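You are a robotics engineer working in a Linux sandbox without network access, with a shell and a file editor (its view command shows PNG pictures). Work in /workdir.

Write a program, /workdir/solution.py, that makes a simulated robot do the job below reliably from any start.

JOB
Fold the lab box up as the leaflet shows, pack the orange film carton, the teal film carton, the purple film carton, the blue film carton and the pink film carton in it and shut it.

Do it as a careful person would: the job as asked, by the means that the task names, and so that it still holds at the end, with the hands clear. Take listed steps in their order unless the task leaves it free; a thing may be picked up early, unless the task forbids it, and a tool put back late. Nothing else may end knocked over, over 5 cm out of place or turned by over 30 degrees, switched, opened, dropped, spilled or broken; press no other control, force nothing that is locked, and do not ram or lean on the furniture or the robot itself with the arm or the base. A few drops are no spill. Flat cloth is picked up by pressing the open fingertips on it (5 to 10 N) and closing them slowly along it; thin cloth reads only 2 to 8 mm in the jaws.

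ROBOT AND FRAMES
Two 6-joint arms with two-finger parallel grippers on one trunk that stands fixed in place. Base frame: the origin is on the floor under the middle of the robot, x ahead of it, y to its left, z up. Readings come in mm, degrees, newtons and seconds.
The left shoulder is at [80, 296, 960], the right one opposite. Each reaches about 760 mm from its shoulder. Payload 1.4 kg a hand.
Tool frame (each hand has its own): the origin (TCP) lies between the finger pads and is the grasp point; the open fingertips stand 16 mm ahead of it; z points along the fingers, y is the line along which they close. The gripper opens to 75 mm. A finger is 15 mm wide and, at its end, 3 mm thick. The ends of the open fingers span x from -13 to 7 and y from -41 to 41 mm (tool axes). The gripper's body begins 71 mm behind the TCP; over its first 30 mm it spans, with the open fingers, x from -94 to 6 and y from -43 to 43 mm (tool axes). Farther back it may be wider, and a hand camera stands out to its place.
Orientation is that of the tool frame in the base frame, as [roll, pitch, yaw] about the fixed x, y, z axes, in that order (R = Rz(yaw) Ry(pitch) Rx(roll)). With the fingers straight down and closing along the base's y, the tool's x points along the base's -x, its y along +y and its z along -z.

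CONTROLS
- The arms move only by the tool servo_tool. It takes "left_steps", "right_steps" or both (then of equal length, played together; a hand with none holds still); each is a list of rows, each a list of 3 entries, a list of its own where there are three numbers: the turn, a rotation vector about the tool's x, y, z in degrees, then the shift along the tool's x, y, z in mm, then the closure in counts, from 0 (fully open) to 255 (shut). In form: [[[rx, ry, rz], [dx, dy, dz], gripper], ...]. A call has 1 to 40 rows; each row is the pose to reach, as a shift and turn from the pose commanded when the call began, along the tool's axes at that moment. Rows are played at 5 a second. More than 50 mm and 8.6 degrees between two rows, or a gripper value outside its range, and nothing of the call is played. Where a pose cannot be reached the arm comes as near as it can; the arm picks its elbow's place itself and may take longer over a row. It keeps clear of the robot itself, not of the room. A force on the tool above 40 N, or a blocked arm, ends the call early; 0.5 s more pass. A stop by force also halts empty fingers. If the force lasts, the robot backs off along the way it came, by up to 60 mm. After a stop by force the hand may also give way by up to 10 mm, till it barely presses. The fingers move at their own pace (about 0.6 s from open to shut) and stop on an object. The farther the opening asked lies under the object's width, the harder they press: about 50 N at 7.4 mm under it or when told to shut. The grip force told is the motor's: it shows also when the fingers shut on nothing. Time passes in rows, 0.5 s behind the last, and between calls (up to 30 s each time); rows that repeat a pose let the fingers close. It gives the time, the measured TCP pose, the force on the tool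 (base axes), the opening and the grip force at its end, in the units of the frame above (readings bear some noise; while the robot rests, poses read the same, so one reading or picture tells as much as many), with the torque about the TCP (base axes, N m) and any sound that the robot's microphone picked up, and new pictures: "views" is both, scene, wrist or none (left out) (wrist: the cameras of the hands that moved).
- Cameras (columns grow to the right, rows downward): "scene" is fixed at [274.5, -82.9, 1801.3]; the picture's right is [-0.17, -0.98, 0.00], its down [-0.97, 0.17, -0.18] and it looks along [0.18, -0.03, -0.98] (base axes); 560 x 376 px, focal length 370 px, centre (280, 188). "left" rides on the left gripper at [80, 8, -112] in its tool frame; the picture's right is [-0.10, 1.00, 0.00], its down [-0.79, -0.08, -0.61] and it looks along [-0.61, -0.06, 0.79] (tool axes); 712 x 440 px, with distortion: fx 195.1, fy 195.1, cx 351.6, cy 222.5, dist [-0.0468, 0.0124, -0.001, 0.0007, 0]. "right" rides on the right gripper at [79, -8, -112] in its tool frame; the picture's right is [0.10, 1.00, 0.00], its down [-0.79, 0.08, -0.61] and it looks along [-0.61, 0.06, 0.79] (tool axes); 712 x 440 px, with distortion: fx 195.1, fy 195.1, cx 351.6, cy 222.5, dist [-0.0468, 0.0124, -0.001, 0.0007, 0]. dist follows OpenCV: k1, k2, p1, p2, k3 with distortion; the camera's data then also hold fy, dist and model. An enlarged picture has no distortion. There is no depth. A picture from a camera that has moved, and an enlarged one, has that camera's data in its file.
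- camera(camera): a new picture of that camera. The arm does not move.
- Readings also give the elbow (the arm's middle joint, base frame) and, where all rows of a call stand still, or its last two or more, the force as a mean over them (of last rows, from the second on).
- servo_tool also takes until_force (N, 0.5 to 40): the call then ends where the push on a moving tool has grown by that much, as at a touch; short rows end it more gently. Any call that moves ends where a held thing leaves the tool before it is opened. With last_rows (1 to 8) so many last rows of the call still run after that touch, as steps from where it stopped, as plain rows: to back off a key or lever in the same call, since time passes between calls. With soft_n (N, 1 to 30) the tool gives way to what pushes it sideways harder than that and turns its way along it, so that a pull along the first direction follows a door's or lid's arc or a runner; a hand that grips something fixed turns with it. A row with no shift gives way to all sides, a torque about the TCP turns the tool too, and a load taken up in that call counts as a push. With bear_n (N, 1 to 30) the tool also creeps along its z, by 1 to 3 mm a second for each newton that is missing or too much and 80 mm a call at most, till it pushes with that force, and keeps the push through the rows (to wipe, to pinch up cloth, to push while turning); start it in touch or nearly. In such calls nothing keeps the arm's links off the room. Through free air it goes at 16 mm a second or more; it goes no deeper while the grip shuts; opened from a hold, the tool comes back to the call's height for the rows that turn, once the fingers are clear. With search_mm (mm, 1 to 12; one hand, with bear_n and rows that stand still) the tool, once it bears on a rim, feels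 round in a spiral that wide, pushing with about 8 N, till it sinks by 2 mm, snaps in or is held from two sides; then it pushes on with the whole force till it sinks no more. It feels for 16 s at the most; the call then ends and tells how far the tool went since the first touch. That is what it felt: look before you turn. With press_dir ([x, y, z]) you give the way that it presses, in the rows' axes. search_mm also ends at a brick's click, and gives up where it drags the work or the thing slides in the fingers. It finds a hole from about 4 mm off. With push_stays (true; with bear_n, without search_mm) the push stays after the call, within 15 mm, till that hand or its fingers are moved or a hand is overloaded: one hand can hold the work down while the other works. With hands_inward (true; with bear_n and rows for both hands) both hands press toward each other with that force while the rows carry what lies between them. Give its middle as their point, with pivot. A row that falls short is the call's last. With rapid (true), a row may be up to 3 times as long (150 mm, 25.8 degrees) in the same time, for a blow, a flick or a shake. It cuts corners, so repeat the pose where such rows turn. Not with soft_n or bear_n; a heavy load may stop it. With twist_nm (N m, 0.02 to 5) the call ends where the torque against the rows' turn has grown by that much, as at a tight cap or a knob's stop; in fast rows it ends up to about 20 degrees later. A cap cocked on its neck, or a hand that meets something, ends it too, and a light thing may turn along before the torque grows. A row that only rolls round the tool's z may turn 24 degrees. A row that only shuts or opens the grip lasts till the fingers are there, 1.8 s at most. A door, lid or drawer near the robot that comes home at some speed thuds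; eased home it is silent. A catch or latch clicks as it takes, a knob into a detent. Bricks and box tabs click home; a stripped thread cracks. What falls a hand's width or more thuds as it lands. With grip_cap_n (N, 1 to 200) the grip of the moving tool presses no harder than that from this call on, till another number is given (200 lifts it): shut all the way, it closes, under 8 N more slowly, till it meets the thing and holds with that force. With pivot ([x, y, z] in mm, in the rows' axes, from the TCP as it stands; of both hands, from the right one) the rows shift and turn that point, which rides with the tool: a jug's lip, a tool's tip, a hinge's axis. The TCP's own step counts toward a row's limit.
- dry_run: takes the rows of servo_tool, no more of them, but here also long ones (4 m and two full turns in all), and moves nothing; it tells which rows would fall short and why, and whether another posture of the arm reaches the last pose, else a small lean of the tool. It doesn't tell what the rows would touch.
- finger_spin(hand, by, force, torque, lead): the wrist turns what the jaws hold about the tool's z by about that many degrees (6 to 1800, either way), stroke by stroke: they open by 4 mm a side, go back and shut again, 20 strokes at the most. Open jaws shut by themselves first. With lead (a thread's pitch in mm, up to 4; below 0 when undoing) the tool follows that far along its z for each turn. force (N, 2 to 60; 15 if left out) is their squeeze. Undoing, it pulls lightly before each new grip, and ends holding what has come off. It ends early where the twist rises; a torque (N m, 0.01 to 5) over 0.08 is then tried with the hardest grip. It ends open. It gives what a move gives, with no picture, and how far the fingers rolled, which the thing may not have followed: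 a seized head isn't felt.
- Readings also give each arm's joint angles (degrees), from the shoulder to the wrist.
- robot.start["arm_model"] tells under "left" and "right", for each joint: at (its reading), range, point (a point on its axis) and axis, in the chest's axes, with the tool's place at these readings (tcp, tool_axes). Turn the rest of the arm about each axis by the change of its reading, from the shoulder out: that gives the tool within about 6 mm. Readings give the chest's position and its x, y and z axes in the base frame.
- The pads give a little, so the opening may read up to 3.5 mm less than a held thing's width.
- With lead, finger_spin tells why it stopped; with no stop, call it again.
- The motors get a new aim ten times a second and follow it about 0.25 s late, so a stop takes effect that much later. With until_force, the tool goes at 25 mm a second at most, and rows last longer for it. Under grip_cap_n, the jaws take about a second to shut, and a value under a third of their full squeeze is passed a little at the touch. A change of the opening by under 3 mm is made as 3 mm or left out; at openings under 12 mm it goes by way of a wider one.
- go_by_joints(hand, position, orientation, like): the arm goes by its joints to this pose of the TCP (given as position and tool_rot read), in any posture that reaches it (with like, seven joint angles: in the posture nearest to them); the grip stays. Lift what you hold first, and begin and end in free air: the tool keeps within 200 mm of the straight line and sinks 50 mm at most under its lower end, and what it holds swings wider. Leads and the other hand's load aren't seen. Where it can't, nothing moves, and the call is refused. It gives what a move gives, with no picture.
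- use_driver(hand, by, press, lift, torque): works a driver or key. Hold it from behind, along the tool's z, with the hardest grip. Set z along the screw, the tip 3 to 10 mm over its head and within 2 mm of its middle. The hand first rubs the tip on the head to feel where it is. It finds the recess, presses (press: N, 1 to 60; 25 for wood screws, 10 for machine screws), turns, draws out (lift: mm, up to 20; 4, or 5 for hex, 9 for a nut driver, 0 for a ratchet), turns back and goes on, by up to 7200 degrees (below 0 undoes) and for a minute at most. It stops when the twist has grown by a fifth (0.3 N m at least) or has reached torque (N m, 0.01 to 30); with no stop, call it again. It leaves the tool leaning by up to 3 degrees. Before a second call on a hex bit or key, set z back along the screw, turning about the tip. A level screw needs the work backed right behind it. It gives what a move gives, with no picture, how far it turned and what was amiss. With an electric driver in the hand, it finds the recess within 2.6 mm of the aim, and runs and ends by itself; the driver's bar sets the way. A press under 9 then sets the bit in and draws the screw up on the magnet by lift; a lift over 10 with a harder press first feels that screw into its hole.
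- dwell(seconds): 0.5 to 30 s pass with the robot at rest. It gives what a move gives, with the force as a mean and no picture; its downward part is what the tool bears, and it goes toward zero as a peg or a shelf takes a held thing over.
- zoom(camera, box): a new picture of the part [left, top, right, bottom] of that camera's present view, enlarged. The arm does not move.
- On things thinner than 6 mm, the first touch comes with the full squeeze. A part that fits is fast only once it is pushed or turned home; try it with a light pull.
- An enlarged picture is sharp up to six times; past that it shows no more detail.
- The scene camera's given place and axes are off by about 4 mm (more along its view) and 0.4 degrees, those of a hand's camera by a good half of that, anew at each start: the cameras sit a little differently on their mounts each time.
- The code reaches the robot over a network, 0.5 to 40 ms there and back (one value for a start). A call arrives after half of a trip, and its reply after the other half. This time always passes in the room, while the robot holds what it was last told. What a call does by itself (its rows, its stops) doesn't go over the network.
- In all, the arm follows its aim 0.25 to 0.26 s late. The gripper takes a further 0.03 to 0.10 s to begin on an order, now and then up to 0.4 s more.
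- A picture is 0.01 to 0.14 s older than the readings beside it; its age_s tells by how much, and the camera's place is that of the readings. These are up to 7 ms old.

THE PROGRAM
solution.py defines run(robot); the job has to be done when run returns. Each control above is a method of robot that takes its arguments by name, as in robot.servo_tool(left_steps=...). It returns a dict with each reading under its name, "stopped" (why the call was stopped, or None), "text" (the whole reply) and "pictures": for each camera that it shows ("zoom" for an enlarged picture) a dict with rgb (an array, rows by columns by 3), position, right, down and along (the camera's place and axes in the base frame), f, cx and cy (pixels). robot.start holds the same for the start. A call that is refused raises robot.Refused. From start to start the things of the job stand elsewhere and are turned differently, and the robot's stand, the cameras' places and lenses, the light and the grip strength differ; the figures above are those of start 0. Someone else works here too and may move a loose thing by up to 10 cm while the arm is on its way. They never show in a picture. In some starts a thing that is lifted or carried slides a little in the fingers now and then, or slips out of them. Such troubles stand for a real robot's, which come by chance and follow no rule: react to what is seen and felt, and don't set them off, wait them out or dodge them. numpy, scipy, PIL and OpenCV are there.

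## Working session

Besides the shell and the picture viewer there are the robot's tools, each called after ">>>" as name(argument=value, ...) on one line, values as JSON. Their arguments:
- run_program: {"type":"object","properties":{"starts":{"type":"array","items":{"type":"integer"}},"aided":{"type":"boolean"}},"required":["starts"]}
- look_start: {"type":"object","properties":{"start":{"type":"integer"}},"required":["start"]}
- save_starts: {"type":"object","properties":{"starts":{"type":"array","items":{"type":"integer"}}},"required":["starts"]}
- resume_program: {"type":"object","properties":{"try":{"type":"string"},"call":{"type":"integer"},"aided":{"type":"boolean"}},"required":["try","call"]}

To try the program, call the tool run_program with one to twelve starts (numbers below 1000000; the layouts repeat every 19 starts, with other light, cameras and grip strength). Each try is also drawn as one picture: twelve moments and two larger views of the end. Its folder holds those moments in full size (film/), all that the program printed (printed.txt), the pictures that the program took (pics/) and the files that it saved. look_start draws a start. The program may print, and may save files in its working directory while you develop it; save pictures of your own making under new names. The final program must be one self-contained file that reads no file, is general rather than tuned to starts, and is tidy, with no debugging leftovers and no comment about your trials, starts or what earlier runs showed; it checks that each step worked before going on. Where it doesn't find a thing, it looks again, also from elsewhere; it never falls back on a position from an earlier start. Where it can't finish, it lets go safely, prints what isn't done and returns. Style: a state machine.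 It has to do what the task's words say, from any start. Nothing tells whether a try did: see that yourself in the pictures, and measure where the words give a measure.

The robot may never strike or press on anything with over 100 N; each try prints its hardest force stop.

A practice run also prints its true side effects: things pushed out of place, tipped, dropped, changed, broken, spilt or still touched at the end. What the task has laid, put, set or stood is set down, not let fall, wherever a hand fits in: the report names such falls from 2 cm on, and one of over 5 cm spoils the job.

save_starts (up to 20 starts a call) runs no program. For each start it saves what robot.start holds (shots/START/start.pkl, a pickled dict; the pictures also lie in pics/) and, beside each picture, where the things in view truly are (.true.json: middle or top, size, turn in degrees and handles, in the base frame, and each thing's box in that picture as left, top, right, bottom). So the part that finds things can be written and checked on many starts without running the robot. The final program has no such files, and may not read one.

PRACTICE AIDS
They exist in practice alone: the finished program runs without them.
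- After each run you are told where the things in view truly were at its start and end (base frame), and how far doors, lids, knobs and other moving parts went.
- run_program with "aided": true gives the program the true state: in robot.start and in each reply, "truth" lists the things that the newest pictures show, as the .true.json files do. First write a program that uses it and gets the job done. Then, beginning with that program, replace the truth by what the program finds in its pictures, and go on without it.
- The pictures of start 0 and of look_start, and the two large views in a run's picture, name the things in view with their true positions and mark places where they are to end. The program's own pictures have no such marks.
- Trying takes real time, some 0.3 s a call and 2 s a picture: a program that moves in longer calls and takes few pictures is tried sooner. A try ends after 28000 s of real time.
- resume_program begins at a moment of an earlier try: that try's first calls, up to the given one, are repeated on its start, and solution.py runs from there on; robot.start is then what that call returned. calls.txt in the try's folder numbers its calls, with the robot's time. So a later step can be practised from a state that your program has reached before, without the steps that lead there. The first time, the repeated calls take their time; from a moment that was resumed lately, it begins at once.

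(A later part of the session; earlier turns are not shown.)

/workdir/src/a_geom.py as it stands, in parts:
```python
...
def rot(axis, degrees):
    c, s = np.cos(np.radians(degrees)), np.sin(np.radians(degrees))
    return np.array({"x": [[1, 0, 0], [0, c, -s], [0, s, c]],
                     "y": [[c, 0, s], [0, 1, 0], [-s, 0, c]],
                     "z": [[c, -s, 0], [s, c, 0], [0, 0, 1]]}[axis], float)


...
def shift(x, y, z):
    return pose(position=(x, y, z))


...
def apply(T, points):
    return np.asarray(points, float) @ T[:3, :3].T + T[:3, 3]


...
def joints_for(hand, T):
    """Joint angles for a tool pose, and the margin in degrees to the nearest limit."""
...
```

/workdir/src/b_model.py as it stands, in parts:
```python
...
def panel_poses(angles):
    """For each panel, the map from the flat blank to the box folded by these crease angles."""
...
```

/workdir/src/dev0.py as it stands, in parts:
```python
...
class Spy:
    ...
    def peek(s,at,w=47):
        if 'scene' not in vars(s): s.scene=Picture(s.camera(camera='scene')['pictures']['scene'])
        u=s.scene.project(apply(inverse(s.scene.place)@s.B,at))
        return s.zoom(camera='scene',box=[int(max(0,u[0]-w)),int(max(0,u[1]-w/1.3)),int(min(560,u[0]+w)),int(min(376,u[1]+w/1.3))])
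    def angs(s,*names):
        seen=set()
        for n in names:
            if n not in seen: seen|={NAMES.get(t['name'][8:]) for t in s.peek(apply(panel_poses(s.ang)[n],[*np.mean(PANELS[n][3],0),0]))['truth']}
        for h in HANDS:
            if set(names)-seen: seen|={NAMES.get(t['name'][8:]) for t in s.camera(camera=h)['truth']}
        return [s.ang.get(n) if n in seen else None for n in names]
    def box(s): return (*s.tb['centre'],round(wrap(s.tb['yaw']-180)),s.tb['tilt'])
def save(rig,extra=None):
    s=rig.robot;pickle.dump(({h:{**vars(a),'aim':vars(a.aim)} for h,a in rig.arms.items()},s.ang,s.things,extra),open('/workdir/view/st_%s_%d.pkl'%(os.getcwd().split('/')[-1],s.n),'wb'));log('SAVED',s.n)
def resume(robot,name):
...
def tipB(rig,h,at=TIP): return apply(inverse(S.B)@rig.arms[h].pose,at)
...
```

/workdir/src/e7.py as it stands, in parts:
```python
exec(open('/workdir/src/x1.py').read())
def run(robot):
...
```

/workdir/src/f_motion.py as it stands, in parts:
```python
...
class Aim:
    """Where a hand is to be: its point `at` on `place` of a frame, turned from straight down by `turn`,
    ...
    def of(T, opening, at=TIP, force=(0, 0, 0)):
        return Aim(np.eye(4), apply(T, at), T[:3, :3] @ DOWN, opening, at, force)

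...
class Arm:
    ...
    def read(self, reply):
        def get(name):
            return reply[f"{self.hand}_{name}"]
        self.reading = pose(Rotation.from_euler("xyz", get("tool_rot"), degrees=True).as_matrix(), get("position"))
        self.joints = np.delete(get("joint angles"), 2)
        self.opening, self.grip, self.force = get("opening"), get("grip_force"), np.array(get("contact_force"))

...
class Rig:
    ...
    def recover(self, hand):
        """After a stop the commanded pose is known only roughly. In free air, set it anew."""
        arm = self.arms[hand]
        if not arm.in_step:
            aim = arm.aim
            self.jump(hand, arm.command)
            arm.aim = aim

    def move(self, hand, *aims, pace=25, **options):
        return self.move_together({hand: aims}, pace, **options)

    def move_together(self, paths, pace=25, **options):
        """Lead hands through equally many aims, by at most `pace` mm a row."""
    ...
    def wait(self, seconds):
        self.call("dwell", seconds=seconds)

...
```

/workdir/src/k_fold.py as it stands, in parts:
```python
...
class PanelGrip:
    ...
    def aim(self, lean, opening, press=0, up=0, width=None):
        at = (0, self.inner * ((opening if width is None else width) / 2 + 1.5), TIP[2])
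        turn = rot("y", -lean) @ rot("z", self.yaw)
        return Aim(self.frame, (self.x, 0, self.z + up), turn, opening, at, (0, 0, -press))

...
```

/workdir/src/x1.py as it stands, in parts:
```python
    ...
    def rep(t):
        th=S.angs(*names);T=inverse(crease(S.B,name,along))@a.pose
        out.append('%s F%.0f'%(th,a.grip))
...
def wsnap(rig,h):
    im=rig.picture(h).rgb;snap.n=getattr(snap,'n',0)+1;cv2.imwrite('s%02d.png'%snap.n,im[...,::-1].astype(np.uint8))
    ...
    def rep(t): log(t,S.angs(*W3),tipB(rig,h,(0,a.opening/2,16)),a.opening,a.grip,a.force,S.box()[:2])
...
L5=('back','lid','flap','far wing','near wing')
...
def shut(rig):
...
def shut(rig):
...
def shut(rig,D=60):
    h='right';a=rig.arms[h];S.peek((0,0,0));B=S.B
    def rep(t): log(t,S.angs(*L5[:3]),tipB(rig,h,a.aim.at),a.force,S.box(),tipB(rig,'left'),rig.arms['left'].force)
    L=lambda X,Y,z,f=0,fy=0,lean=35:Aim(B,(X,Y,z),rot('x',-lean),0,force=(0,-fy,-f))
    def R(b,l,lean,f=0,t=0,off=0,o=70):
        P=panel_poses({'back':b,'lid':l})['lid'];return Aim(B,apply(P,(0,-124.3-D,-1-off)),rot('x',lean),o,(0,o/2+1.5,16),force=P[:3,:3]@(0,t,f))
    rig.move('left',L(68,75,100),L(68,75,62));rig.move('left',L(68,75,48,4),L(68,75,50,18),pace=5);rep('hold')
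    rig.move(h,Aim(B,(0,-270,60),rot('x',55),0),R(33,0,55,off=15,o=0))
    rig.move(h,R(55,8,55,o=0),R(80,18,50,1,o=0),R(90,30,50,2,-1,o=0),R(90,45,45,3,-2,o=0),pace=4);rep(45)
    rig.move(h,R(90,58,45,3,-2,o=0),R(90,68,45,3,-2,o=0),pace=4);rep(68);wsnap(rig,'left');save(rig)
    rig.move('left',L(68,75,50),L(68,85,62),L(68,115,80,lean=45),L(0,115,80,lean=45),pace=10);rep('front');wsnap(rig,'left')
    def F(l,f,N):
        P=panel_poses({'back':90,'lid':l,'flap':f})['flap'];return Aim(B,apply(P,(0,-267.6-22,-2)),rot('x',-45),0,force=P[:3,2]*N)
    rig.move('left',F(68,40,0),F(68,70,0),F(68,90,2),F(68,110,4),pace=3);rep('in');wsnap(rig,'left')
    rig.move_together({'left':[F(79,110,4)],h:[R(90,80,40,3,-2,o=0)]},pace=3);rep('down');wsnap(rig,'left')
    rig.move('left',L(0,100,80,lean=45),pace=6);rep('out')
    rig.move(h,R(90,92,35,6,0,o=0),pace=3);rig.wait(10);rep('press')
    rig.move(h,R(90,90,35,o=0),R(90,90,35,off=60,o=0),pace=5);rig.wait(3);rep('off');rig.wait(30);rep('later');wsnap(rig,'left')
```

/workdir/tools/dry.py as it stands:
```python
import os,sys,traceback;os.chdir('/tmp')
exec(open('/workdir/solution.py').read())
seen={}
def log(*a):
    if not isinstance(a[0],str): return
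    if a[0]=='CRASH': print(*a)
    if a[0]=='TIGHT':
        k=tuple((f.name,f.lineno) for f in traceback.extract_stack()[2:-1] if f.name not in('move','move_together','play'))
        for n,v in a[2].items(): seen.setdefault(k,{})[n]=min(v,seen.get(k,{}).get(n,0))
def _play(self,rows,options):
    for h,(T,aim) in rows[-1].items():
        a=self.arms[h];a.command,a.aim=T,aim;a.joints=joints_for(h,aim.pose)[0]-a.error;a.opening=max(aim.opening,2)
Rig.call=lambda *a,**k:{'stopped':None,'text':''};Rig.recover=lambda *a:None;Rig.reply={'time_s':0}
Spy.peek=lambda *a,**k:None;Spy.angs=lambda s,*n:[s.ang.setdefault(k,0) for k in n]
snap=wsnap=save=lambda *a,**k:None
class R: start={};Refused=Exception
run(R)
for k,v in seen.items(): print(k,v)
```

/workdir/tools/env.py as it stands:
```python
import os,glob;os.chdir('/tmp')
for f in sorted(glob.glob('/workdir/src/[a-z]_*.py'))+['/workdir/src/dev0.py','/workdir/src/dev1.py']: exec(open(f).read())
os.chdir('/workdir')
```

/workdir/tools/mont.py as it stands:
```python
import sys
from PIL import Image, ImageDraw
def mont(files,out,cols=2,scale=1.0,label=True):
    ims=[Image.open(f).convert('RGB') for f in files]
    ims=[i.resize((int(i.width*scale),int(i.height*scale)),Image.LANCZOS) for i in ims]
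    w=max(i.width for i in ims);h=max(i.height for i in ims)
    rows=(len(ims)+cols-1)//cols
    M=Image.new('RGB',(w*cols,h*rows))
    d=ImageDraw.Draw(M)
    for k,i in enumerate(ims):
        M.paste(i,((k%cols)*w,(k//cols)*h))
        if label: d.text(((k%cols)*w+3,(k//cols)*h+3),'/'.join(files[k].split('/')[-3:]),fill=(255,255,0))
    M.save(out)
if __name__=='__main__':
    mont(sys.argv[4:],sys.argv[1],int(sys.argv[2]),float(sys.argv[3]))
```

View /workdir/view/m.png

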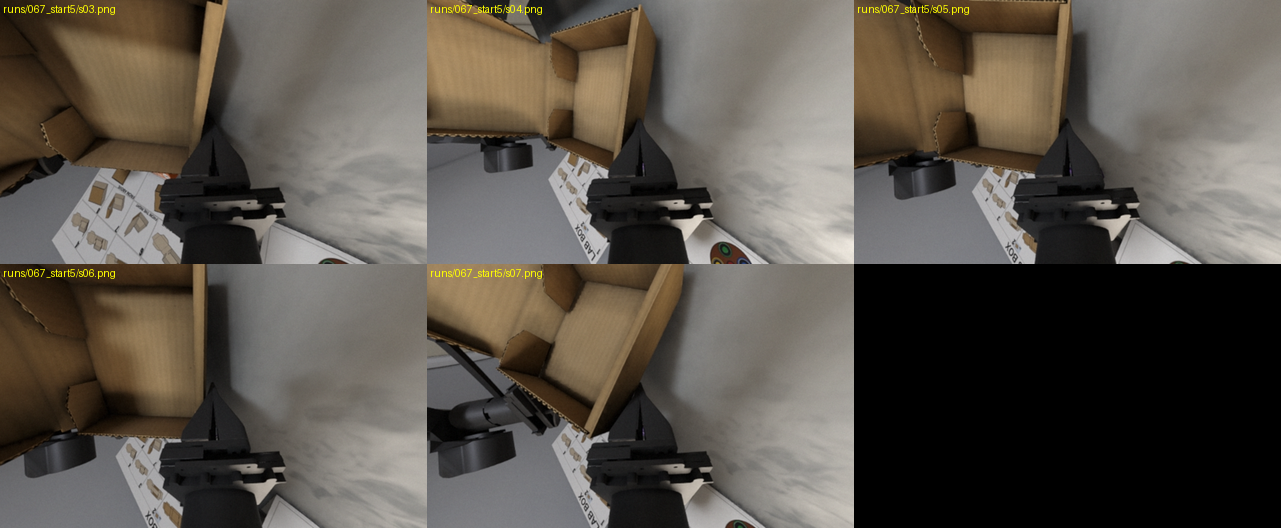

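```bash
cd /workdir && python3 - <<'E'
s=open('src/x1.py').read()
s=s.replace("rig.move('left',L(68,75,100),L(68,75,62));rig.move('left',L(68,75,48,4),L(68,75,50,18),pace=5)","rig.move('left',L(0,68,100));rig.recover('left');rig.move('left',L(0,68,62));rig.move('left',L(0,68,48,4),L(0,68,49,18),pace=5)").replace("f=0,fy=0,lean=35:Aim(B,(X,Y,z)","f=0,fy=0,lean=45:Aim(B,(X,Y,z)")
s=s.replace("""rig.move(h,R(90,58,45,3,-2,o=0),R(90,68,45,3,-2,o=0),pace=4);rep(68);wsnap(rig,'left');save(rig)
    rig.move('left',L(68,75,50),L(68,85,62),L(68,115,80,lean=45),L(0,115,80,lean=45),pace=10);rep('front');wsnap(rig,'left')""","""rig.move(h,R(90,60,45,3,-2,o=0),pace=4);rep(60)
    rig.move('left',L(0,68,49),L(0,80,62),L(0,115,75),pace=10);rep('front')
    rig.move(h,R(90,68,45,3,-2,o=0),pace=4);rep(68);wsnap(rig,'left');save(rig)""")
open('src/x1.py','w').write(s)
E
cat > src/e8.py <<'E'
exec(open('/workdir/src/x1.py').read())
def run(robot):
    rig=resume(robot,'067_start5_602');shut(rig)
E
./mk e8 && python3 tools/dry.py
```

```text
(no output)
```

>>> resume_program(try="067_start5", call=602, aided=true)

```text
start 5: the program ran to its end; ended at 1184 s after 38 calls; force stops 0; side effects: lab box lid is still touched; picture: runs/068_start5/film.png
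truly, at the start (base frame, mm): lab box middle [328.0, 95.0, 741.0], turned 176.0 degrees; orange film carton middle [562.0, 38.0, 754.0], turned 94.0 degrees; lab box inside top [328.0, 93.0, 743.0], turned 176.0 degrees; teal film carton middle [519.0, -58.0, 754.0], turned 64.0 degrees; purple film carton middle [525.0, 155.0, 754.0], turned 114.0 degrees; blue film carton middle [514.0, -151.0, 758.0], turned -91.0 degrees; pink film carton middle [354.0, -290.0, 758.0], turned -5.0 degrees; lab box front wall middle [336.0, 196.0, 741.0], turned to -0.0 degrees (shut 90.0, open 0.0); lab box wall top middle [338.0, 223.0, 741.0], turned to -0.0 degrees (shut 90.0, open 0.0); lab box inner wall middle [340.0, 250.0, 741.0], turned to 0.0 degrees (shut 90.0, open 0.0); lab box left front ear middle [441.0, 190.0, 741.0], turned to -0.0 degrees (shut 90.0, open 0.0); lab box left side middle [434.0, 87.0, 741.0], turned to -0.0 degrees (shut 90.0, open 0.0); lab box right front ear middle [230.0, 205.0, 741.0], turned to -0.0 degrees (shut 90.0, open 0.0); lab box right side middle [223.0, 103.0, 741.0], turned to -0.0 degrees (shut 90.0, open 0.0); lab box lid flap middle [307.0, -191.0, 741.0], turned to 0.0 degrees (shut 90.0, open 0.0); lab box lid middle [314.0, -101.0, 741.0], turned to 0.0 degrees (shut 90.0, open 0.0)
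truly, at the end (base frame, mm): lab box middle [366.0, 123.0, 742.0], turned -180.0 degrees; orange film carton middle [562.0, 38.0, 754.0], turned 94.0 degrees; lab box inside top [366.0, 122.0, 743.0], turned -180.0 degrees; teal film carton middle [519.0, -58.0, 754.0], turned 64.0 degrees; purple film carton middle [525.0, 155.0, 754.0], turned 114.0 degrees; blue film carton middle [523.0, -149.0, 758.0], turned -84.0 degrees; lab box lid middle [366.0, 55.0, 848.0], turned to 54.8 degrees (shut 90.0, open 0.0); lab box wall top middle [365.0, 197.0, 789.0], turned to 93.7 degrees (shut 90.0, open 0.0); lab box inner wall middle [365.0, 193.0, 765.0], turned to 85.5 degrees (shut 90.0, open 0.0); lab box front wall middle [365.0, 200.0, 766.0], turned to 89.4 degrees (shut 90.0, open 0.0); lab box right front ear middle [313.0, 197.0, 766.0], turned to 89.6 degrees (shut 90.0, open 0.0); lab box right lid wing middle [289.0, 72.0, 843.0], turned to 90.0 degrees (shut 90.0, open 0.0); lab box lid flap middle [366.0, 103.0, 922.0], turned to 34.8 degrees (shut 90.0, open 0.0); lab box left lid wing middle [442.0, 73.0, 843.0], turned to 92.8 degrees (shut 90.0, open 0.0); lab box back wall middle [366.0, 35.0, 763.0], turned to 61.1 degrees (shut 90.0, open 0.0); lab box right back ear middle [311.0, 50.0, 766.0], turned to 89.3 degrees (shut 90.0, open 0.0)
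truly, parts that move: lab box front wall turns from 90 (shut) to 0 (open) degrees: -0 at the start, -0 to 90.5 on the way, 89.4 at the end; lab box wall top turns from 90 (shut) to 0 (open) degrees: -0 at the start, -0 to 95.2 on the way, 93.7 at the end; lab box inner wall turns from 90 (shut) to 0 (open) degrees: 0 at the start, 0 to 100 on the way, 85.5 at the end; lab box left front ear turns from 90 (shut) to 0 (open) degrees: -0 at the start, -0 to 90 on the way, 90 at the end; lab box left side turns from 90 (shut) to 0 (open) degrees: -0 at the start, -0 to 89.8 on the way, 89.8 at the end; lab box right front ear turns from 90 (shut) to 0 (open) degrees: -0 at the start, -0 to 90 on the way, 89.6 at the end; lab box right side turns from 90 (shut) to 0 (open) degrees: -0 at the start, -0 to 89.8 on the way, 89.8 at the end; lab box lid flap turns from 90 (shut) to 0 (open) degrees: 0 at the start, 0 to 104.9 on the way, 34.8 at the end
```

```bash
cd /workdir && ./lg; python3 tools/mont.py view/m.png 2 0.6 runs/068_start5/s0[1-9].png
```

```text
== runs/068_start5
hold [None, -1.5, 61.3] [  -0.6 -288.7  138.9] [-3.7  0.4 -0.5] (365.0, 73.0, 741.0, 0, 0) [-8.2 65.9 44.9] [ 1.1  0.  16.4]
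45 [90.6, 40.4, 61.7] [ -3.9 -29.7  99.9] [-4.7 -4.3  1.4] (366.0, 73.0, 742.0, 1, 0) [-8.  66.3 44.6] [ 0.5 -0.6 15.9]
60 [90.5, 53.0, 61.7] [ -2.4 -20.3  88.6] [-3.9 -3.9  3.3] (366.0, 73.0, 741.0, 1, 0) [-8.  66.3 44.6] [ 0.  -0.1 16.8]
front [90.5, 51.1, 61.7] [ -1.9 -23.3  88.6] [-2.8 -3.7  2.6] (366.0, 78.0, 741.0, 1, 0) [ -5.6 109.3  66.2] [-0.2 -1.3 -2.3]
68 [90.5, 58.2, 61.7] [ -1.9 -20.   81.4] [-3.2 -4.6  3. ] (366.0, 78.0, 741.0, 1, 0) [ -4.4 109.5  67.2] [ 0.  -0.1 -1.9]
SAVED 623
in [90.5, 57.3, 87.7] [ -1.9 -20.4  82.3] [-3.7 -4.4  4.8] (366.0, 79.0, 741.0, 1, 0) [-7.9 53.9 68.9] [0.2 3.5 0.4]
down [90.5, 64.9, 93.8] [ -3.3 -16.4  74.8] [-4. -4.  5.] (367.0, 79.0, 741.0, 1, 0) [-9.1 54.6 47.2] [0.6 1.7 1. ]
out [90.5, 69.8, 53.2] [ -3.6 -16.7  69.4] [-2.7 -2.5  2.9] (367.0, 79.0, 741.0, 1, 0) [-5.7 92.9 71. ] [-0.4 -0.7 -2.6]
press [86.4, 83.4, 14.4] [ -3.1 -18.7  58. ] [-3.5 -2.8  7.7] (367.0, 78.0, 741.0, 0, 0) [ -7.3 101.1  67.8] [ 0.8  1.  -3.3]
off [61.1, 54.8, 34.8] [ -2.3 -67.3 108.8] [ 0.4 -0.2 -2.6] (366.0, 123.0, 742.0, 0, 0) [-6.2 55.1 68.6] [ 0.7  1.4 -1.8]
later [61.1, 54.8, 34.8] [ -2.7 -67.5 108.7] [ 1.1 -0.9 -1.6] (366.0, 123.0, 742.0, 0, 0) [-5.6 55.1 68.9] [ 0.   0.  -2.2]
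```

View /workdir/view/m.png

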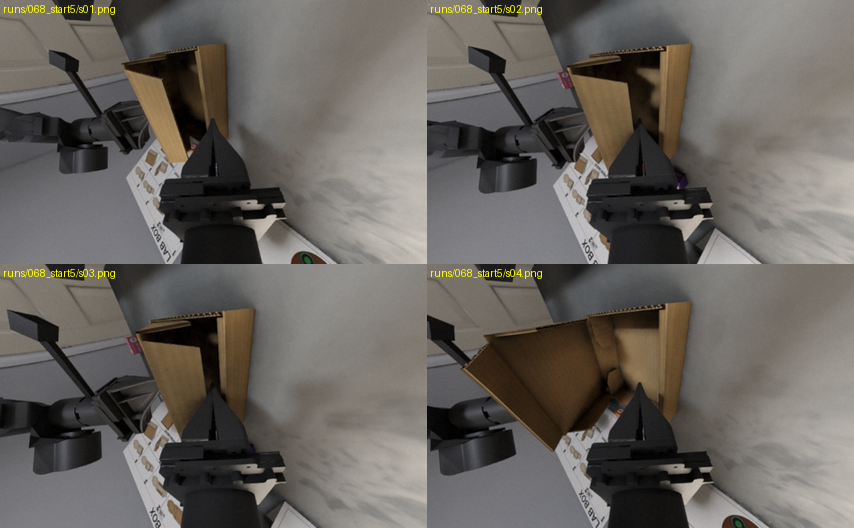

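```bash
cd /workdir && cat >> src/x1.py <<'E'
def shut(rig,D=80):
    h='right';a=rig.arms[h];S.peek((0,0,0));B=S.B
    def rep(t): log(t,S.angs(*L5[:3]),tipB(rig,h,a.aim.at),a.force,S.box(),tipB(rig,'left'),rig.arms['left'].force)
    L=lambda X,Y,z,f=0,fy=0,lean=45:Aim(B,(X,Y,z),rot('x',-lean),0,force=(0,-fy,-f))
    def R(b,l,lean,f=0,t=0,off=0):
        P=panel_poses({'back':b,'lid':l})['lid'];return Aim(B,apply(P,(0,-124.3-D,-1-off)),rot('x',lean),0,force=P[:3,:3]@(0,t,f))
    rig.move('left',L(0,68,100));rig.recover('left');rig.move('left',L(0,68,62));rig.move('left',L(0,68,48,4),L(0,68,49,18),pace=5);rep('hold')
    rig.move(h,Aim(B,(0,-270,60),rot('x',55),0),R(33,0,55,off=15))
    rig.move(h,R(55,8,55),R(80,18,50,1),R(90,30,45,2,-1),R(90,45,35,3,-2),R(90,60,30,3,-1),pace=4);rep(60)
    rig.move('left',L(0,68,49),L(0,72,62),L(0,115,75),pace=10);rep('front');B=S.B;want=60
    for k in range(5):
        want+=.8*(71-S.ang['lid']);rig.move(h,R(90,want,30,3,-1),pace=4);rep(want)
        if S.ang['lid']>68: break
    wsnap(rig,'left');save(rig);l0=S.ang['lid'];B=S.B
    def F(l,f,N):
        P=panel_poses({'back':90,'lid':l,'flap':f})['flap'];return Aim(B,apply(P,(0,-267.6-20,-2)),rot('x',-45),0,force=P[:3,2]*N)
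    rig.move('left',F(l0,25,0),F(l0,70,0),F(l0,90,3),F(l0,112,5),pace=3);rep('in');wsnap(rig,'left')
    rig.move_together({'left':[F(79,112,5)],h:[R(90,want+82-l0,30,3,-1)]},pace=3);rep('down');wsnap(rig,'left')
    rig.move('left',L(0,100,80),pace=6);rep('out')
    rig.move(h,R(90,92,30,6,0),pace=3);rig.wait(10);rep('press')
    rig.move(h,R(90,90,30),R(90,90,30,off=60),pace=5);rig.wait(3);rep('off');rig.wait(30);rep('later');wsnap(rig,'left')
E
./mk e8 && python3 tools/dry.py
```

```text
(no output)
```

>>> resume_program(try="067_start5", call=602, aided=true)

```text
start 5: the program ran to its end; ended at 1187 s after 46 calls; force stops 0; side effects: lab box lid is still touched; picture: runs/069_start5/film.png
truly, at the start (base frame, mm): lab box middle [328.0, 95.0, 741.0], turned 176.0 degrees; orange film carton middle [562.0, 38.0, 754.0], turned 94.0 degrees; lab box inside top [328.0, 93.0, 743.0], turned 176.0 degrees; teal film carton middle [519.0, -58.0, 754.0], turned 64.0 degrees; purple film carton middle [525.0, 155.0, 754.0], turned 114.0 degrees; blue film carton middle [514.0, -151.0, 758.0], turned -91.0 degrees; pink film carton middle [354.0, -290.0, 758.0], turned -5.0 degrees; lab box front wall middle [336.0, 196.0, 741.0], turned to -0.0 degrees (shut 90.0, open 0.0); lab box wall top middle [338.0, 223.0, 741.0], turned to -0.0 degrees (shut 90.0, open 0.0); lab box inner wall middle [340.0, 250.0, 741.0], turned to 0.0 degrees (shut 90.0, open 0.0); lab box left front ear middle [441.0, 190.0, 741.0], turned to -0.0 degrees (shut 90.0, open 0.0); lab box left side middle [434.0, 87.0, 741.0], turned to -0.0 degrees (shut 90.0, open 0.0); lab box right front ear middle [230.0, 205.0, 741.0], turned to -0.0 degrees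 (shut 90.0, open 0.0); lab box right side middle [223.0, 103.0, 741.0], turned to -0.0 degrees (shut 90.0, open 0.0); lab box lid flap middle [307.0, -191.0, 741.0], turned to 0.0 degrees (shut 90.0, open 0.0); lab box lid middle [314.0, -101.0, 741.0], turned to 0.0 degrees (shut 90.0, open 0.0)
truly, at the end (base frame, mm): lab box middle [364.0, 69.0, 742.0], turned -179.0 degrees; orange film carton middle [562.0, 38.0, 754.0], turned 94.0 degrees; lab box inside top [364.0, 68.0, 743.0], turned -179.0 degrees; teal film carton middle [519.0, -58.0, 754.0], turned 64.0 degrees; purple film carton middle [525.0, 155.0, 754.0], turned 114.0 degrees; blue film carton middle [523.0, -149.0, 758.0], turned -84.0 degrees; pink film carton middle [358.0, -312.0, 758.0], turned 3.0 degrees; lab box lid middle [364.0, 47.0, 828.0], turned to 64.0 degrees (shut 90.0, open 0.0); lab box wall top middle [362.0, 143.0, 789.0], turned to 93.6 degrees (shut 90.0, open 0.0); lab box lid flap middle [362.0, 126.0, 865.0], turned to 39.9 degrees (shut 90.0, open 0.0); lab box front wall middle [362.0, 146.0, 766.0], turned to 89.4 degrees (shut 90.0, open 0.0); lab box inner wall middle [362.0, 139.0, 765.0], turned to 85.5 degrees (shut 90.0, open 0.0); lab box right front ear middle [310.0, 141.0, 766.0], turned to 89.6 degrees (shut 90.0, open 0.0); lab box right lid wing middle [287.0, 57.0, 815.0], turned to 90.0 degrees (shut 90.0, open 0.0); lab box left lid wing middle [440.0, 61.0, 815.0], turned to 93.3 degrees (shut 90.0, open 0.0); lab box back wall middle [366.0, -10.0, 765.0], turned to 82.7 degrees (shut 90.0, open 0.0)
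truly, parts that move: lab box front wall turns from 90 (shut) to 0 (open) degrees: -0 at the start, -0 to 90 on the way, 89.4 at the end; lab box wall top turns from 90 (shut) to 0 (open) degrees: -0 at the start, -0 to 94.1 on the way, 93.6 at the end; lab box inner wall turns from 90 (shut) to 0 (open) degrees: 0 at the start, 0 to 85.5 on the way, 85.5 at the end; lab box left front ear turns from 90 (shut) to 0 (open) degrees: -0 at the start, -0 to -0 on the way, -0 at the end; lab box left side turns from 90 (shut) to 0 (open) degrees: -0 at the start, -0 to 89.8 on the way, 89.8 at the end; lab box right front ear turns from 90 (shut) to 0 (open) degrees: -0 at the start, -0 to 89.6 on the way, 89.6 at the end; lab box right side turns from 90 (shut) to 0 (open) degrees: -0 at the start, -0 to 89.8 on the way, 89.8 at the end; lab box lid flap turns from 90 (shut) to 0 (open) degrees: 0 at the start, 0 to 64.2 on the way, 39.9 at the end
```

```bash
cd /workdir && ./lg; python3 tools/mont.py view/m.png 2 0.6 runs/069_start5/s0[1-9].png
```

```text
== runs/069_start5
hold [None, -1.5, 61.3] [  -0.6 -288.7  138.9] [-3.7  0.4 -0.5] (365.0, 73.0, 741.0, 0, 0) [-7.5 65.8 44.6] [ 0.3 -0.3 16.4]
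60 [90.5, 56.7, 61.3] [-1.4  1.5 98. ] [-5.  -4.7  1.8] (365.0, 73.0, 741.0, 0, 0) [-7.5 65.8 44.6] [ 0.3 -0.6 16.6]
front [90.5, 56.7, 61.3] [-0.9  0.9 97.9] [-3.6 -3.8  1.2] (365.0, 73.0, 741.0, 0, 0) [ -6.4 114.4  65.2] [-0.5 -0.6 -1.9]
71.44 [90.5, 68.0, 61.3] [ 0.1  5.5 80.8] [-3.7 -4.5  2.4] (365.0, 73.0, 741.0, 0, 0) [ -7.8 114.1  65.7] [ 0.2 -1.  -2.4]
73.84 [90.5, 70.0, 61.3] [ 1.5  2.5 76.8] [-0.1 -0.3  2.6] (365.0, 73.0, 741.0, 0, 0) [ -7.6 114.7  65.7] [-0.7 -0.3 -2.9]
SAVED 623
in [None, 76.6, 64.2] [ 2.5 15.4 71.8] [-0.7 -0.9  2.2] (364.0, 56.0, 741.0, 1, 0) [-7.2 72.1 71.1] [-0.5  2.3  1.4]
down [None, 84.2, 48.0] [-0.9 20.6 57.3] [ 0.2 -0.9  4.2] (364.0, 55.0, 741.0, 1, 0) [-5.9 72.3 58.1] [-1.3  1.5  3.4]
out [None, 84.2, 47.7] [-0.6 19.9 57.4] [-0.1 -1.5  3.7] (364.0, 56.0, 741.0, 1, 0) [ -1.8 115.5  72.5] [ 0.  -0.3 -3. ]
press [None, 87.0, 22.4] [ 0.5 18.9 51.9] [-1.2 -0.9  8.9] (364.0, 56.0, 741.0, 1, 0) [ -3.3 116.1  72.8] [ 0.2 -1.4 -3.4]
off [82.7, 64.0, 39.9] [  0.6   6.7 108.2] [ 0.1  0.1 -2.1] (364.0, 69.0, 742.0, 1, 0) [ -3.5 103.1  72.8] [ 0.  -0.1 -2.2]
later [82.7, 64.0, 39.9] [  0.6   6.7 108.2] [ 1.1  0.3 -1.7] (364.0, 69.0, 742.0, 1, 0) [ -3.5 103.1  72.8] [-0.5 -0.8 -2.6]
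```

View /workdir/view/m.png

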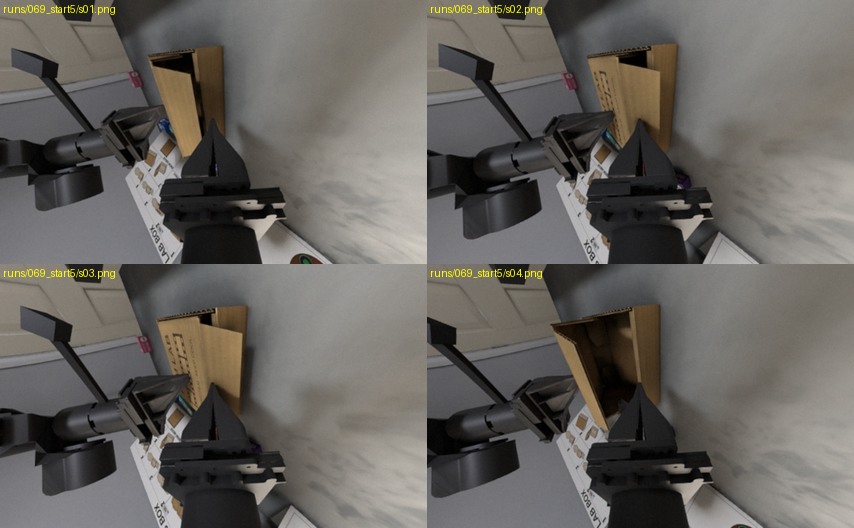

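```bash
cd /workdir && cat >> src/x1.py <<'E'
def shut(rig,D=60):
    h='right';a=rig.arms[h];S.peek((0,0,0));B=S.B
    def rep(t): log(t,S.angs(*L5[1:3]),tipB(rig,h,(0,a.opening/2,16)),tipB(rig,h,(0,-a.opening/2,16)),a.force,S.box(),tipB(rig,'left'),rig.arms['left'].force)
    L=lambda X,Y,z,f=0,fy=0,lean=45:Aim(B,(X,Y,z),rot('x',-lean),0,force=(0,-fy,-f))
    def R(b,l,lean,o,f=0,t=0,off=0):
        P=panel_poses({'back':b,'lid':l})['lid'];return Aim(B,apply(P,(0,-124.3-D,-1-off)),rot('x',lean),o,(0,o/2+1.5,16),force=P[:3,:3]@(0,t,f))
    rig.move('left',L(0,68,100));rig.recover('left');rig.move('left',L(0,68,62));rig.move('left',L(0,68,48,4),L(0,68,49,18),pace=5)
    rig.move(h,Aim(B,(0,-270,60),rot('x',55),0),R(33,0,55,0,off=15))
    W=np.array([(55,8,55,0,0,0),(80,18,50,40,1,0),(90,30,45,74,2,-1),(90,45,42,74,4,-2),(90,60,39,74,5,-1)],float)
    rig.move(h,R(*W[0]),*[R(*p) for u,v in zip(W,W[1:]) for p in np.linspace(u,v,9)[1:]],pace=6);rep(60)
    rig.move('left',L(0,68,49),L(0,72,62),L(0,115,85,lean=35),pace=10);rep('front');B=S.B;want=60
    for k in range(5):
        want+=.8*(66-S.ang['lid']);rig.move(h,R(90,want,39,74,5,-1),pace=4);rep(want)
        if S.ang['lid']>63: break
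    wsnap(rig,'left');save(rig);l0=S.ang['lid'];B=S.B
    def F(l,f,N,below=10):
        P=panel_poses({'back':90,'lid':l,'flap':f})['flap'];return Aim(B,apply(P,(0,-306.7,0))+(0,3-.2*below,-below),rot('x',-35),0,force=(0,-N,0))
    f0=S.ang['flap']
    rig.move('left',Aim.of(shift(0,8,0)@F(l0,f0-5,0).pose,0),F(l0,f0,0),F(l0,75,1),F(l0,90,2),F(l0,110,3),pace=3);rep('in');wsnap(rig,'left')
    rig.move_together({'left':[L(0,58,48,0,3,35)],h:[R(90,want+80-l0,39,74,7,-1)]},pace=2);rep('down');wsnap(rig,'left');want+=80-l0
    for k in range(4):
        if S.ang['lid']>77: break
        want+=80-S.ang['lid'];rig.move(h,R(90,want,39,74,7,-1),pace=3);rep(want)
    rig.move('left',L(0,66,56,lean=35),L(0,100,80),pace=6);rep('out')
    rig.move(h,R(90,90,30,74,9,0),pace=3);rig.wait(10);rep('press')
    rig.move(h,R(90,90,30,74),R(90,90,30,74,off=80),pace=5);rig.wait(3);rep('off');rig.wait(30);rep('later');wsnap(rig,'left');save(rig)
E
./mk e8 && python3 tools/dry.py
```

```text
(('run', 624), ('shut', 255)) {'low': -16}
(('run', 624), ('shut', 265)) {'low': -9}
```

>>> resume_program(try="067_start5", call=602, aided=true)

```text
start 5: the program ran to its end; ended at 1191 s after 41 calls; force stops 0; side effects: lab box lid is still touched; picture: runs/070_start5/film.png
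truly, at the start (base frame, mm): lab box middle [328.0, 95.0, 741.0], turned 176.0 degrees; orange film carton middle [562.0, 38.0, 754.0], turned 94.0 degrees; lab box inside top [328.0, 93.0, 743.0], turned 176.0 degrees; teal film carton middle [519.0, -58.0, 754.0], turned 64.0 degrees; purple film carton middle [525.0, 155.0, 754.0], turned 114.0 degrees; blue film carton middle [514.0, -151.0, 758.0], turned -91.0 degrees; pink film carton middle [354.0, -290.0, 758.0], turned -5.0 degrees; lab box front wall middle [336.0, 196.0, 741.0], turned to -0.0 degrees (shut 90.0, open 0.0); lab box wall top middle [338.0, 223.0, 741.0], turned to -0.0 degrees (shut 90.0, open 0.0); lab box inner wall middle [340.0, 250.0, 741.0], turned to 0.0 degrees (shut 90.0, open 0.0); lab box left front ear middle [441.0, 190.0, 741.0], turned to -0.0 degrees (shut 90.0, open 0.0); lab box left side middle [434.0, 87.0, 741.0], turned to -0.0 degrees (shut 90.0, open 0.0); lab box right front ear middle [230.0, 205.0, 741.0], turned to -0.0 degrees (shut 90.0, open 0.0); lab box right side middle [223.0, 103.0, 741.0], turned to -0.0 degrees (shut 90.0, open 0.0); lab box lid flap middle [307.0, -191.0, 741.0], turned to 0.0 degrees (shut 90.0, open 0.0); lab box lid middle [314.0, -101.0, 741.0], turned to 0.0 degrees (shut 90.0, open 0.0)
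truly, at the end (base frame, mm): lab box middle [367.0, 106.0, 742.0], turned -179.0 degrees; orange film carton middle [562.0, 38.0, 754.0], turned 94.0 degrees; lab box inside top [367.0, 105.0, 743.0], turned -179.0 degrees; teal film carton middle [519.0, -58.0, 754.0], turned 64.0 degrees; purple film carton middle [525.0, 155.0, 754.0], turned 114.0 degrees; blue film carton middle [523.0, -149.0, 758.0], turned -84.0 degrees; lab box wall top middle [365.0, 180.0, 789.0], turned to 93.7 degrees (shut 90.0, open 0.0); lab box lid middle [368.0, 44.0, 846.0], turned to 58.2 degrees (shut 90.0, open 0.0); lab box front wall middle [365.0, 183.0, 766.0], turned to 89.4 degrees (shut 90.0, open 0.0); lab box inner wall middle [365.0, 176.0, 765.0], turned to 85.5 degrees (shut 90.0, open 0.0); lab box right lid wing middle [291.0, 59.0, 839.0], turned to 89.8 degrees (shut 90.0, open 0.0); lab box left lid wing middle [444.0, 63.0, 839.0], turned to 92.1 degrees (shut 90.0, open 0.0); lab box lid flap middle [367.0, 88.0, 925.0], turned to -5.7 degrees (shut 90.0, open 0.0); lab box back wall middle [369.0, 18.0, 763.0], turned to 62.3 degrees (shut 90.0, open 0.0); lab box right back ear middle [314.0, 31.0, 766.0], turned to 89.2 degrees (shut 90.0, open 0.0); lab box left back ear middle [423.0, 33.0, 766.0], turned to 87.8 degrees (shut 90.0, open 0.0)
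truly, parts that move: lab box front wall turns from 90 (shut) to 0 (open) degrees: -0 at the start, -0 to 90.5 on the way, 89.4 at the end; lab box wall top turns from 90 (shut) to 0 (open) degrees: -0 at the start, -0 to 94 on the way, 93.7 at the end; lab box inner wall turns from 90 (shut) to 0 (open) degrees: 0 at the start, 0 to 85.5 on the way, 85.5 at the end; lab box left front ear turns from 90 (shut) to 0 (open) degrees: -0 at the start, -0 to -0 on the way, -0 at the end; lab box left side turns from 90 (shut) to 0 (open) degrees: -0 at the start, -0 to 89.8 on the way, 89.8 at the end; lab box right front ear turns from 90 (shut) to 0 (open) degrees: -0 at the start, -0 to 90 on the way, 89.6 at the end; lab box right side turns from 90 (shut) to 0 (open) degrees: -0 at the start, -0 to 89.8 on the way, 89.8 at the end; lab box lid flap turns from 90 (shut) to 0 (open) degrees: 0 at the start, -34.1 to 95.5 on the way, -5.7 at the end
```

```bash
cd /workdir && ./lg; python3 tools/mont.py view/m.png 2 0.6 runs/070_start5/s0[1-9].png
```

```text
== runs/070_start5
60 [56.1, 61.6] [ -3.6 -21.1  81.7] [ -3.8 -78.3  34.2] [-3.5 -4.1  3.3] (366.0, 73.0, 741.0, 1, 0) [-7.6 66.4 44.2] [-0.2  0.2 15.6]
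front [56.5, 61.6] [ -3.5 -22.5  81.1] [ -3.8 -79.9  33.8] [-2.8 -2.   3.4] (366.0, 74.0, 741.0, 1, 0) [ -5.3 112.9  76.7] [-0.1 -0.7 -2.8]
67.6 [66.3, 61.6] [ -2.6 -19.3  71.4] [ -1.8 -77.1  24.5] [-4.2 -2.1  3.6] (366.0, 74.0, 741.0, 1, 0) [ -6.8 114.2  76.2] [-0.3 -1.3 -2.6]
SAVED 618
in [65.2, 91.2] [ -2.8 -19.7  72.1] [ -2.  -77.3  25.1] [-1.6 -3.2  4.3] (366.0, 74.0, 741.0, 1, 0) [-7.9 60.  46.8] [-0.8  3.3  0.5]
down [66.8, 95.3] [ -3.4 -19.3  67.3] [ -3.2 -77.2  20.5] [-4.  -8.3 12.9] (366.0, 74.0, 741.0, 1, 0) [-7.7 58.4 41.1] [-1.1  3.3  4.8]
94.39999999999999 [66.9, 95.5] [ -3.3 -19.7  66. ] [ -4.  -76.9  17.3] [-2.5 -8.8 19.4] (366.0, 74.0, 741.0, 1, 0) [-7.4 58.  41.3] [-1.4  4.1  3.9]
107.49999999999999 [68.2, 94.3] [ -2.5 -23.2  63.9] [ -4.5 -78.   12.7] [-2.7 -6.8 21.4] (366.0, 74.0, 741.0, 1, 0) [-7.4 58.  41.3] [-0.8  3.6  4.1]
119.29999999999998 [72.7, 89.6] [ -3.1 -25.8  62.8] [ -5.3 -78.7   9.6] [-3.2 -7.8 24.1] (366.0, 74.0, 741.0, 1, 0) [-7.3 58.  40.8] [-0.8  4.2  3.9]
126.59999999999998 [73.3, 89.1] [ -3.2 -27.   61.5] [ -5.1 -79.1   7.4] [-2.3 -7.2 24.9] (366.0, 74.0, 741.0, 1, 0) [-7.3 58.  40.8] [-0.7  4.3  3.9]
out [86.7, -5.2] [ -0.8 -27.2  48. ] [  0.  -78.1  -5.7] [-0.3 -1.2 16.6] (369.0, 81.0, 742.0, 1, 0) [-8.3 99.5 62.3] [-2.9 -1.5 -1. ]
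press [93.1, -34.1] [ -1.5 -25.8  46.2] [ -1.5 -90.9   9.7] [1.  1.2 5.1] (369.0, 82.0, 741.0, 1, 0) [-8.4 97.9 63.5] [-2.5 -0.5 -0.8]
off [58.2, -5.8] [  2.  -51.9 128.3] [   1.  -116.5   91.4] [ 0.   0.6 -2.7] (367.0, 106.0, 741.0, 1, 0) [-7.3 72.4 65.5] [-2.1 -0.1 -0.5]
later [58.2, -5.7] [  2.  -51.9 128.3] [   1.  -116.5   91.4] [-0.2 -0.1 -2.1] (367.0, 106.0, 742.0, 1, 0) [-7.3 72.4 65.5] [-2.5 -1.1 -0.6]
SAVED 643
```

View /workdir/view/m.png

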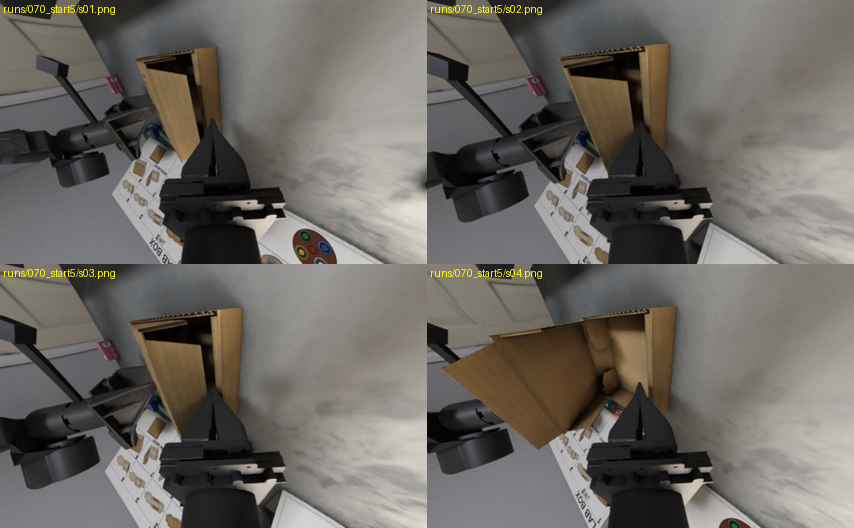

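```bash
cd /workdir && python3 - <<'E'
exec(open('tools/env.py').read())
import glob
for f in ['033_start5_20','039_start5_157','047_start5_194','047_start5_236','047_start5_268','052_start5_362','058_start5_519','061_start5_606','067_start5_583','067_start5_602','068_start5_623','069_start5_623','070_start5_618']:
    A=pickle.load(open('view/st_%s.pkl'%f,'rb'))[0]
    print(f,*[(a['in_step'],joints_for(h,a['command'])[0]-a['joints'],round(a['force'][2])) for h,a in A.items()])
E
```

```text
Traceback (most recent call last):
  File "<stdin>", line 5, in <module>
KeyError: 'in_step'
```

```bash
cd /workdir && python3 - <<'E'
exec(open('tools/env.py').read())
import glob
for f in ['033_start5_20','039_start5_157','047_start5_194','047_start5_236','047_start5_268','052_start5_362','058_start5_519','061_start5_606','067_start5_583','067_start5_602','068_start5_623','069_start5_623','070_start5_618']:
    A=pickle.load(open('view/st_%s.pkl'%f,'rb'))[0]
    print(f,*[(a.get('in_step'),joints_for(h,a['command'])[0]-a['joints'],round(a['force'][2])) for h,a in A.items()])
E
```

```text
033_start5_20 (None, array([-0.2, -1. ,  0.6,  0.5, -0.7,  0.6]), 0) (None, array([-0.4, -0.9,  0.5,  0.7, -0.8, -0.7]), 0)
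039_start5_157 (True, array([-0.4, -0.9, -0.7,  1.5,  0.5, -0.6]), -4) (True, array([-0.2, -1. ,  0.6,  0.4, -0.7, -0.6]), 0)
047_start5_194 (True, array([-0.1,  4.3,  2. ,  4.4,  5.1, -0.3]), 19) (True, array([ 1.1, -2.4, -0.4,  1.7,  0.3,  1. ]), -2)
047_start5_236 (True, array([-0.3, -0.6, -1. ,  2.4, -0.7, -0.6]), -3) (True, array([0.8, 3.7, 3.9, 6.1, 3.9, 0.9]), 18)
047_start5_268 (True, array([ 0.2, -0.9, -1.1,  1.7, -1. ,  0.6]), -3) (True, array([0.8, 3.6, 4. , 6. , 4.1, 0.9]), 18)
052_start5_362 (False, array([ 0.3, -0.9, -1. ,  1.7, -1.2,  0.6]), -2) (True, array([1.1, 4. , 4.3, 5.8, 4.4, 0.9]), 0)
058_start5_519 (True, array([-0.9, -1.8, -0.2,  0.6, -0.3, -1.2]), 1) (True, array([-0.5, -1.2, -0.7,  1.2, -1.2, -0.8]), -4)
061_start5_606 (True, array([-0.8, -1.6, -2. ,  1.2,  0.1, -0. ]), -2) (True, array([ 0.5, -1.2, -0.6,  0.4, -1.1,  1.5]), -2)
067_start5_583 (True, array([-0.5, -2.4, -1.6,  2.2, -0.4, -0.7]), -2) (True, array([-0.1, -0.9, -0.8,  0.2,  0.6, -0.4]), -2)
067_start5_602 (True, array([-0.6, -1.6, -2. ,  1. ,  0.1, -0. ]), -1) (True, array([ 0. ,  0.8, -0.7, -0.7, -1.8,  1.6]), 0)
068_start5_623 (True, array([-0.5, -2.1, -1.7,  1.5,  0.2, -0.8]), -2) (True, array([ 0.5,  1.6, -0.6, -0.3,  1.8,  0.4]), 3)
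069_start5_623 (True, array([-0.4, -2.3, -2. ,  1.5,  0.3, -0.7]), -3) (True, array([0. , 1.8, 0.9, 0.6, 1.6, 0.5]), 3)
070_start5_618 (True, array([-0.5, -1.9, -2.3,  1.6,  0.2, -0.8]), -3) (True, array([ 0.4,  1.7, -0.6,  1.4,  1.4, -0.9]), 4)
```

```bash
cd /workdir && cat > src/e8.py <<'E'
exec(open('/workdir/src/x1.py').read())
def run(robot):
    rig=resume(robot,'070_start5_618');D=60;h='right';a=rig.arms[h];B=S.B
    def rep(t): log(t,S.angs(*L5[1:3]),tipB(rig,h,(0,a.opening/2,16)),tipB(rig,h,(0,-a.opening/2,16)),a.force,S.box(),tipB(rig,'left'),rig.arms['left'].force)
    L=lambda X,Y,z,f=0,fy=0,lean=45:Aim(B,(X,Y,z),rot('x',-lean),0,force=(0,-fy,-f))
    def R(b,l,lean,o,f=0,t=0,off=0):
        P=panel_poses({'back':b,'lid':l})['lid'];return Aim(B,apply(P,(0,-124.3-D,-1-off)),rot('x',lean),o,(0,o/2+1.5,16),force=P[:3,:3]@(0,t,f))
    rig.arms['left'].in_step=False;rig.recover('left');rig.move('left',L(0,110,95));rep('sync')
    l0=S.ang['lid'];want=67.6
    def F(l,f,N,r=28):
        P=panel_poses({'back':90,'lid':l,'flap':f})['flap'];return Aim(B,apply(P,(0,-267.6-r,-2)),rot('x',-45),0,force=P[:3,2]*N)
    rig.move('left',F(l0,30,0),F(l0,70,0),pace=3);rep(70);rig.move('left',F(l0,90,2),pace=3);rep(90);rig.move('left',F(l0,115,4),pace=3);rep('in');wsnap(rig,'left')
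    rig.move_together({'left':[F(79,115,4)],h:[R(90,want+80-l0,37,74,5,-1)]},pace=3);rep('down');wsnap(rig,'left');want+=80-l0
    for k in range(2):
        if S.ang['lid']>77: break
        want+=80-S.ang['lid'];rig.move(h,R(90,want,35,74,5,-1),pace=3);rep(want)
    rig.move('left',L(0,66,58),L(0,100,80),pace=6);rep('out')
    rig.move(h,R(90,90,28,74,7,0),pace=3);rig.wait(10);rep('press')
    rig.move(h,R(90,90,28,74),R(90,90,20,74,off=10),R(90,90,20,74,off=80),pace=5);rig.wait(3);rep('off');rig.wait(30);rep('later');wsnap(rig,'left');save(rig)
E
./mk e8 && python3 tools/dry.py
```

```text
(no output)
```

>>> resume_program(try="070_start5", call=618, aided=true)

```text
start 5: the program ran to its end; ended at 1189 s after 27 calls; force stops 0; side effects: lab box lid is still touched; picture: runs/071_start5/film.png
truly, at the start (base frame, mm): lab box middle [328.0, 95.0, 741.0], turned 176.0 degrees; orange film carton middle [562.0, 38.0, 754.0], turned 94.0 degrees; lab box inside top [328.0, 93.0, 743.0], turned 176.0 degrees; teal film carton middle [519.0, -58.0, 754.0], turned 64.0 degrees; purple film carton middle [525.0, 155.0, 754.0], turned 114.0 degrees; blue film carton middle [514.0, -151.0, 758.0], turned -91.0 degrees; pink film carton middle [354.0, -290.0, 758.0], turned -5.0 degrees; lab box front wall middle [336.0, 196.0, 741.0], turned to -0.0 degrees (shut 90.0, open 0.0); lab box wall top middle [338.0, 223.0, 741.0], turned to -0.0 degrees (shut 90.0, open 0.0); lab box inner wall middle [340.0, 250.0, 741.0], turned to 0.0 degrees (shut 90.0, open 0.0); lab box left front ear middle [441.0, 190.0, 741.0], turned to -0.0 degrees (shut 90.0, open 0.0); lab box left side middle [434.0, 87.0, 741.0], turned to -0.0 degrees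 (shut 90.0, open 0.0); lab box right front ear middle [230.0, 205.0, 741.0], turned to -0.0 degrees (shut 90.0, open 0.0); lab box right side middle [223.0, 103.0, 741.0], turned to -0.0 degrees (shut 90.0, open 0.0); lab box lid flap middle [307.0, -191.0, 741.0], turned to 0.0 degrees (shut 90.0, open 0.0); lab box lid middle [314.0, -101.0, 741.0], turned to 0.0 degrees (shut 90.0, open 0.0)
truly, at the end (base frame, mm): lab box middle [368.0, 121.0, 742.0], turned -179.0 degrees; orange film carton middle [562.0, 38.0, 754.0], turned 94.0 degrees; lab box inside top [368.0, 119.0, 743.0], turned -179.0 degrees; teal film carton middle [519.0, -58.0, 754.0], turned 64.0 degrees; purple film carton middle [525.0, 155.0, 754.0], turned 114.0 degrees; blue film carton middle [523.0, -149.0, 758.0], turned -84.0 degrees; pink film carton middle [358.0, -312.0, 758.0], turned 3.0 degrees; lab box lid middle [370.0, 49.0, 848.0], turned to 56.1 degrees (shut 90.0, open 0.0); lab box wall top middle [366.0, 195.0, 789.0], turned to 93.7 degrees (shut 90.0, open 0.0); lab box inner wall middle [366.0, 191.0, 765.0], turned to 85.4 degrees (shut 90.0, open 0.0); lab box front wall middle [366.0, 198.0, 766.0], turned to 89.4 degrees (shut 90.0, open 0.0); lab box right front ear middle [314.0, 193.0, 766.0], turned to 89.6 degrees (shut 90.0, open 0.0); lab box right lid wing middle [292.0, 66.0, 843.0], turned to 90.0 degrees (shut 90.0, open 0.0); lab box lid flap middle [368.0, 98.0, 917.0], turned to 50.5 degrees (shut 90.0, open 0.0); lab box left lid wing middle [445.0, 69.0, 843.0], turned to 93.0 degrees (shut 90.0, open 0.0); lab box back wall middle [370.0, 32.0, 762.0], turned to 58.6 degrees (shut 90.0, open 0.0)
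truly, parts that move: lab box front wall turns from 90 (shut) to 0 (open) degrees: -0 at the start, -0 to 90.5 on the way, 89.4 at the end; lab box wall top turns from 90 (shut) to 0 (open) degrees: -0 at the start, -0 to 94 on the way, 93.7 at the end; lab box inner wall turns from 90 (shut) to 0 (open) degrees: 0 at the start, 0 to 85.5 on the way, 85.4 at the end; lab box left front ear turns from 90 (shut) to 0 (open) degrees: -0 at the start, -0 to -0 on the way, -0 at the end; lab box left side turns from 90 (shut) to 0 (open) degrees: -0 at the start, -0 to 89.8 on the way, 89.8 at the end; lab box right front ear turns from 90 (shut) to 0 (open) degrees: -0 at the start, -0 to 90 on the way, 89.6 at the end; lab box right side turns from 90 (shut) to 0 (open) degrees: -0 at the start, -0 to 89.8 on the way, 89.8 at the end; lab box lid flap turns from 90 (shut) to 0 (open) degrees: 0 at the start, 0 to 84.1 on the way, 50.5 at the end
```

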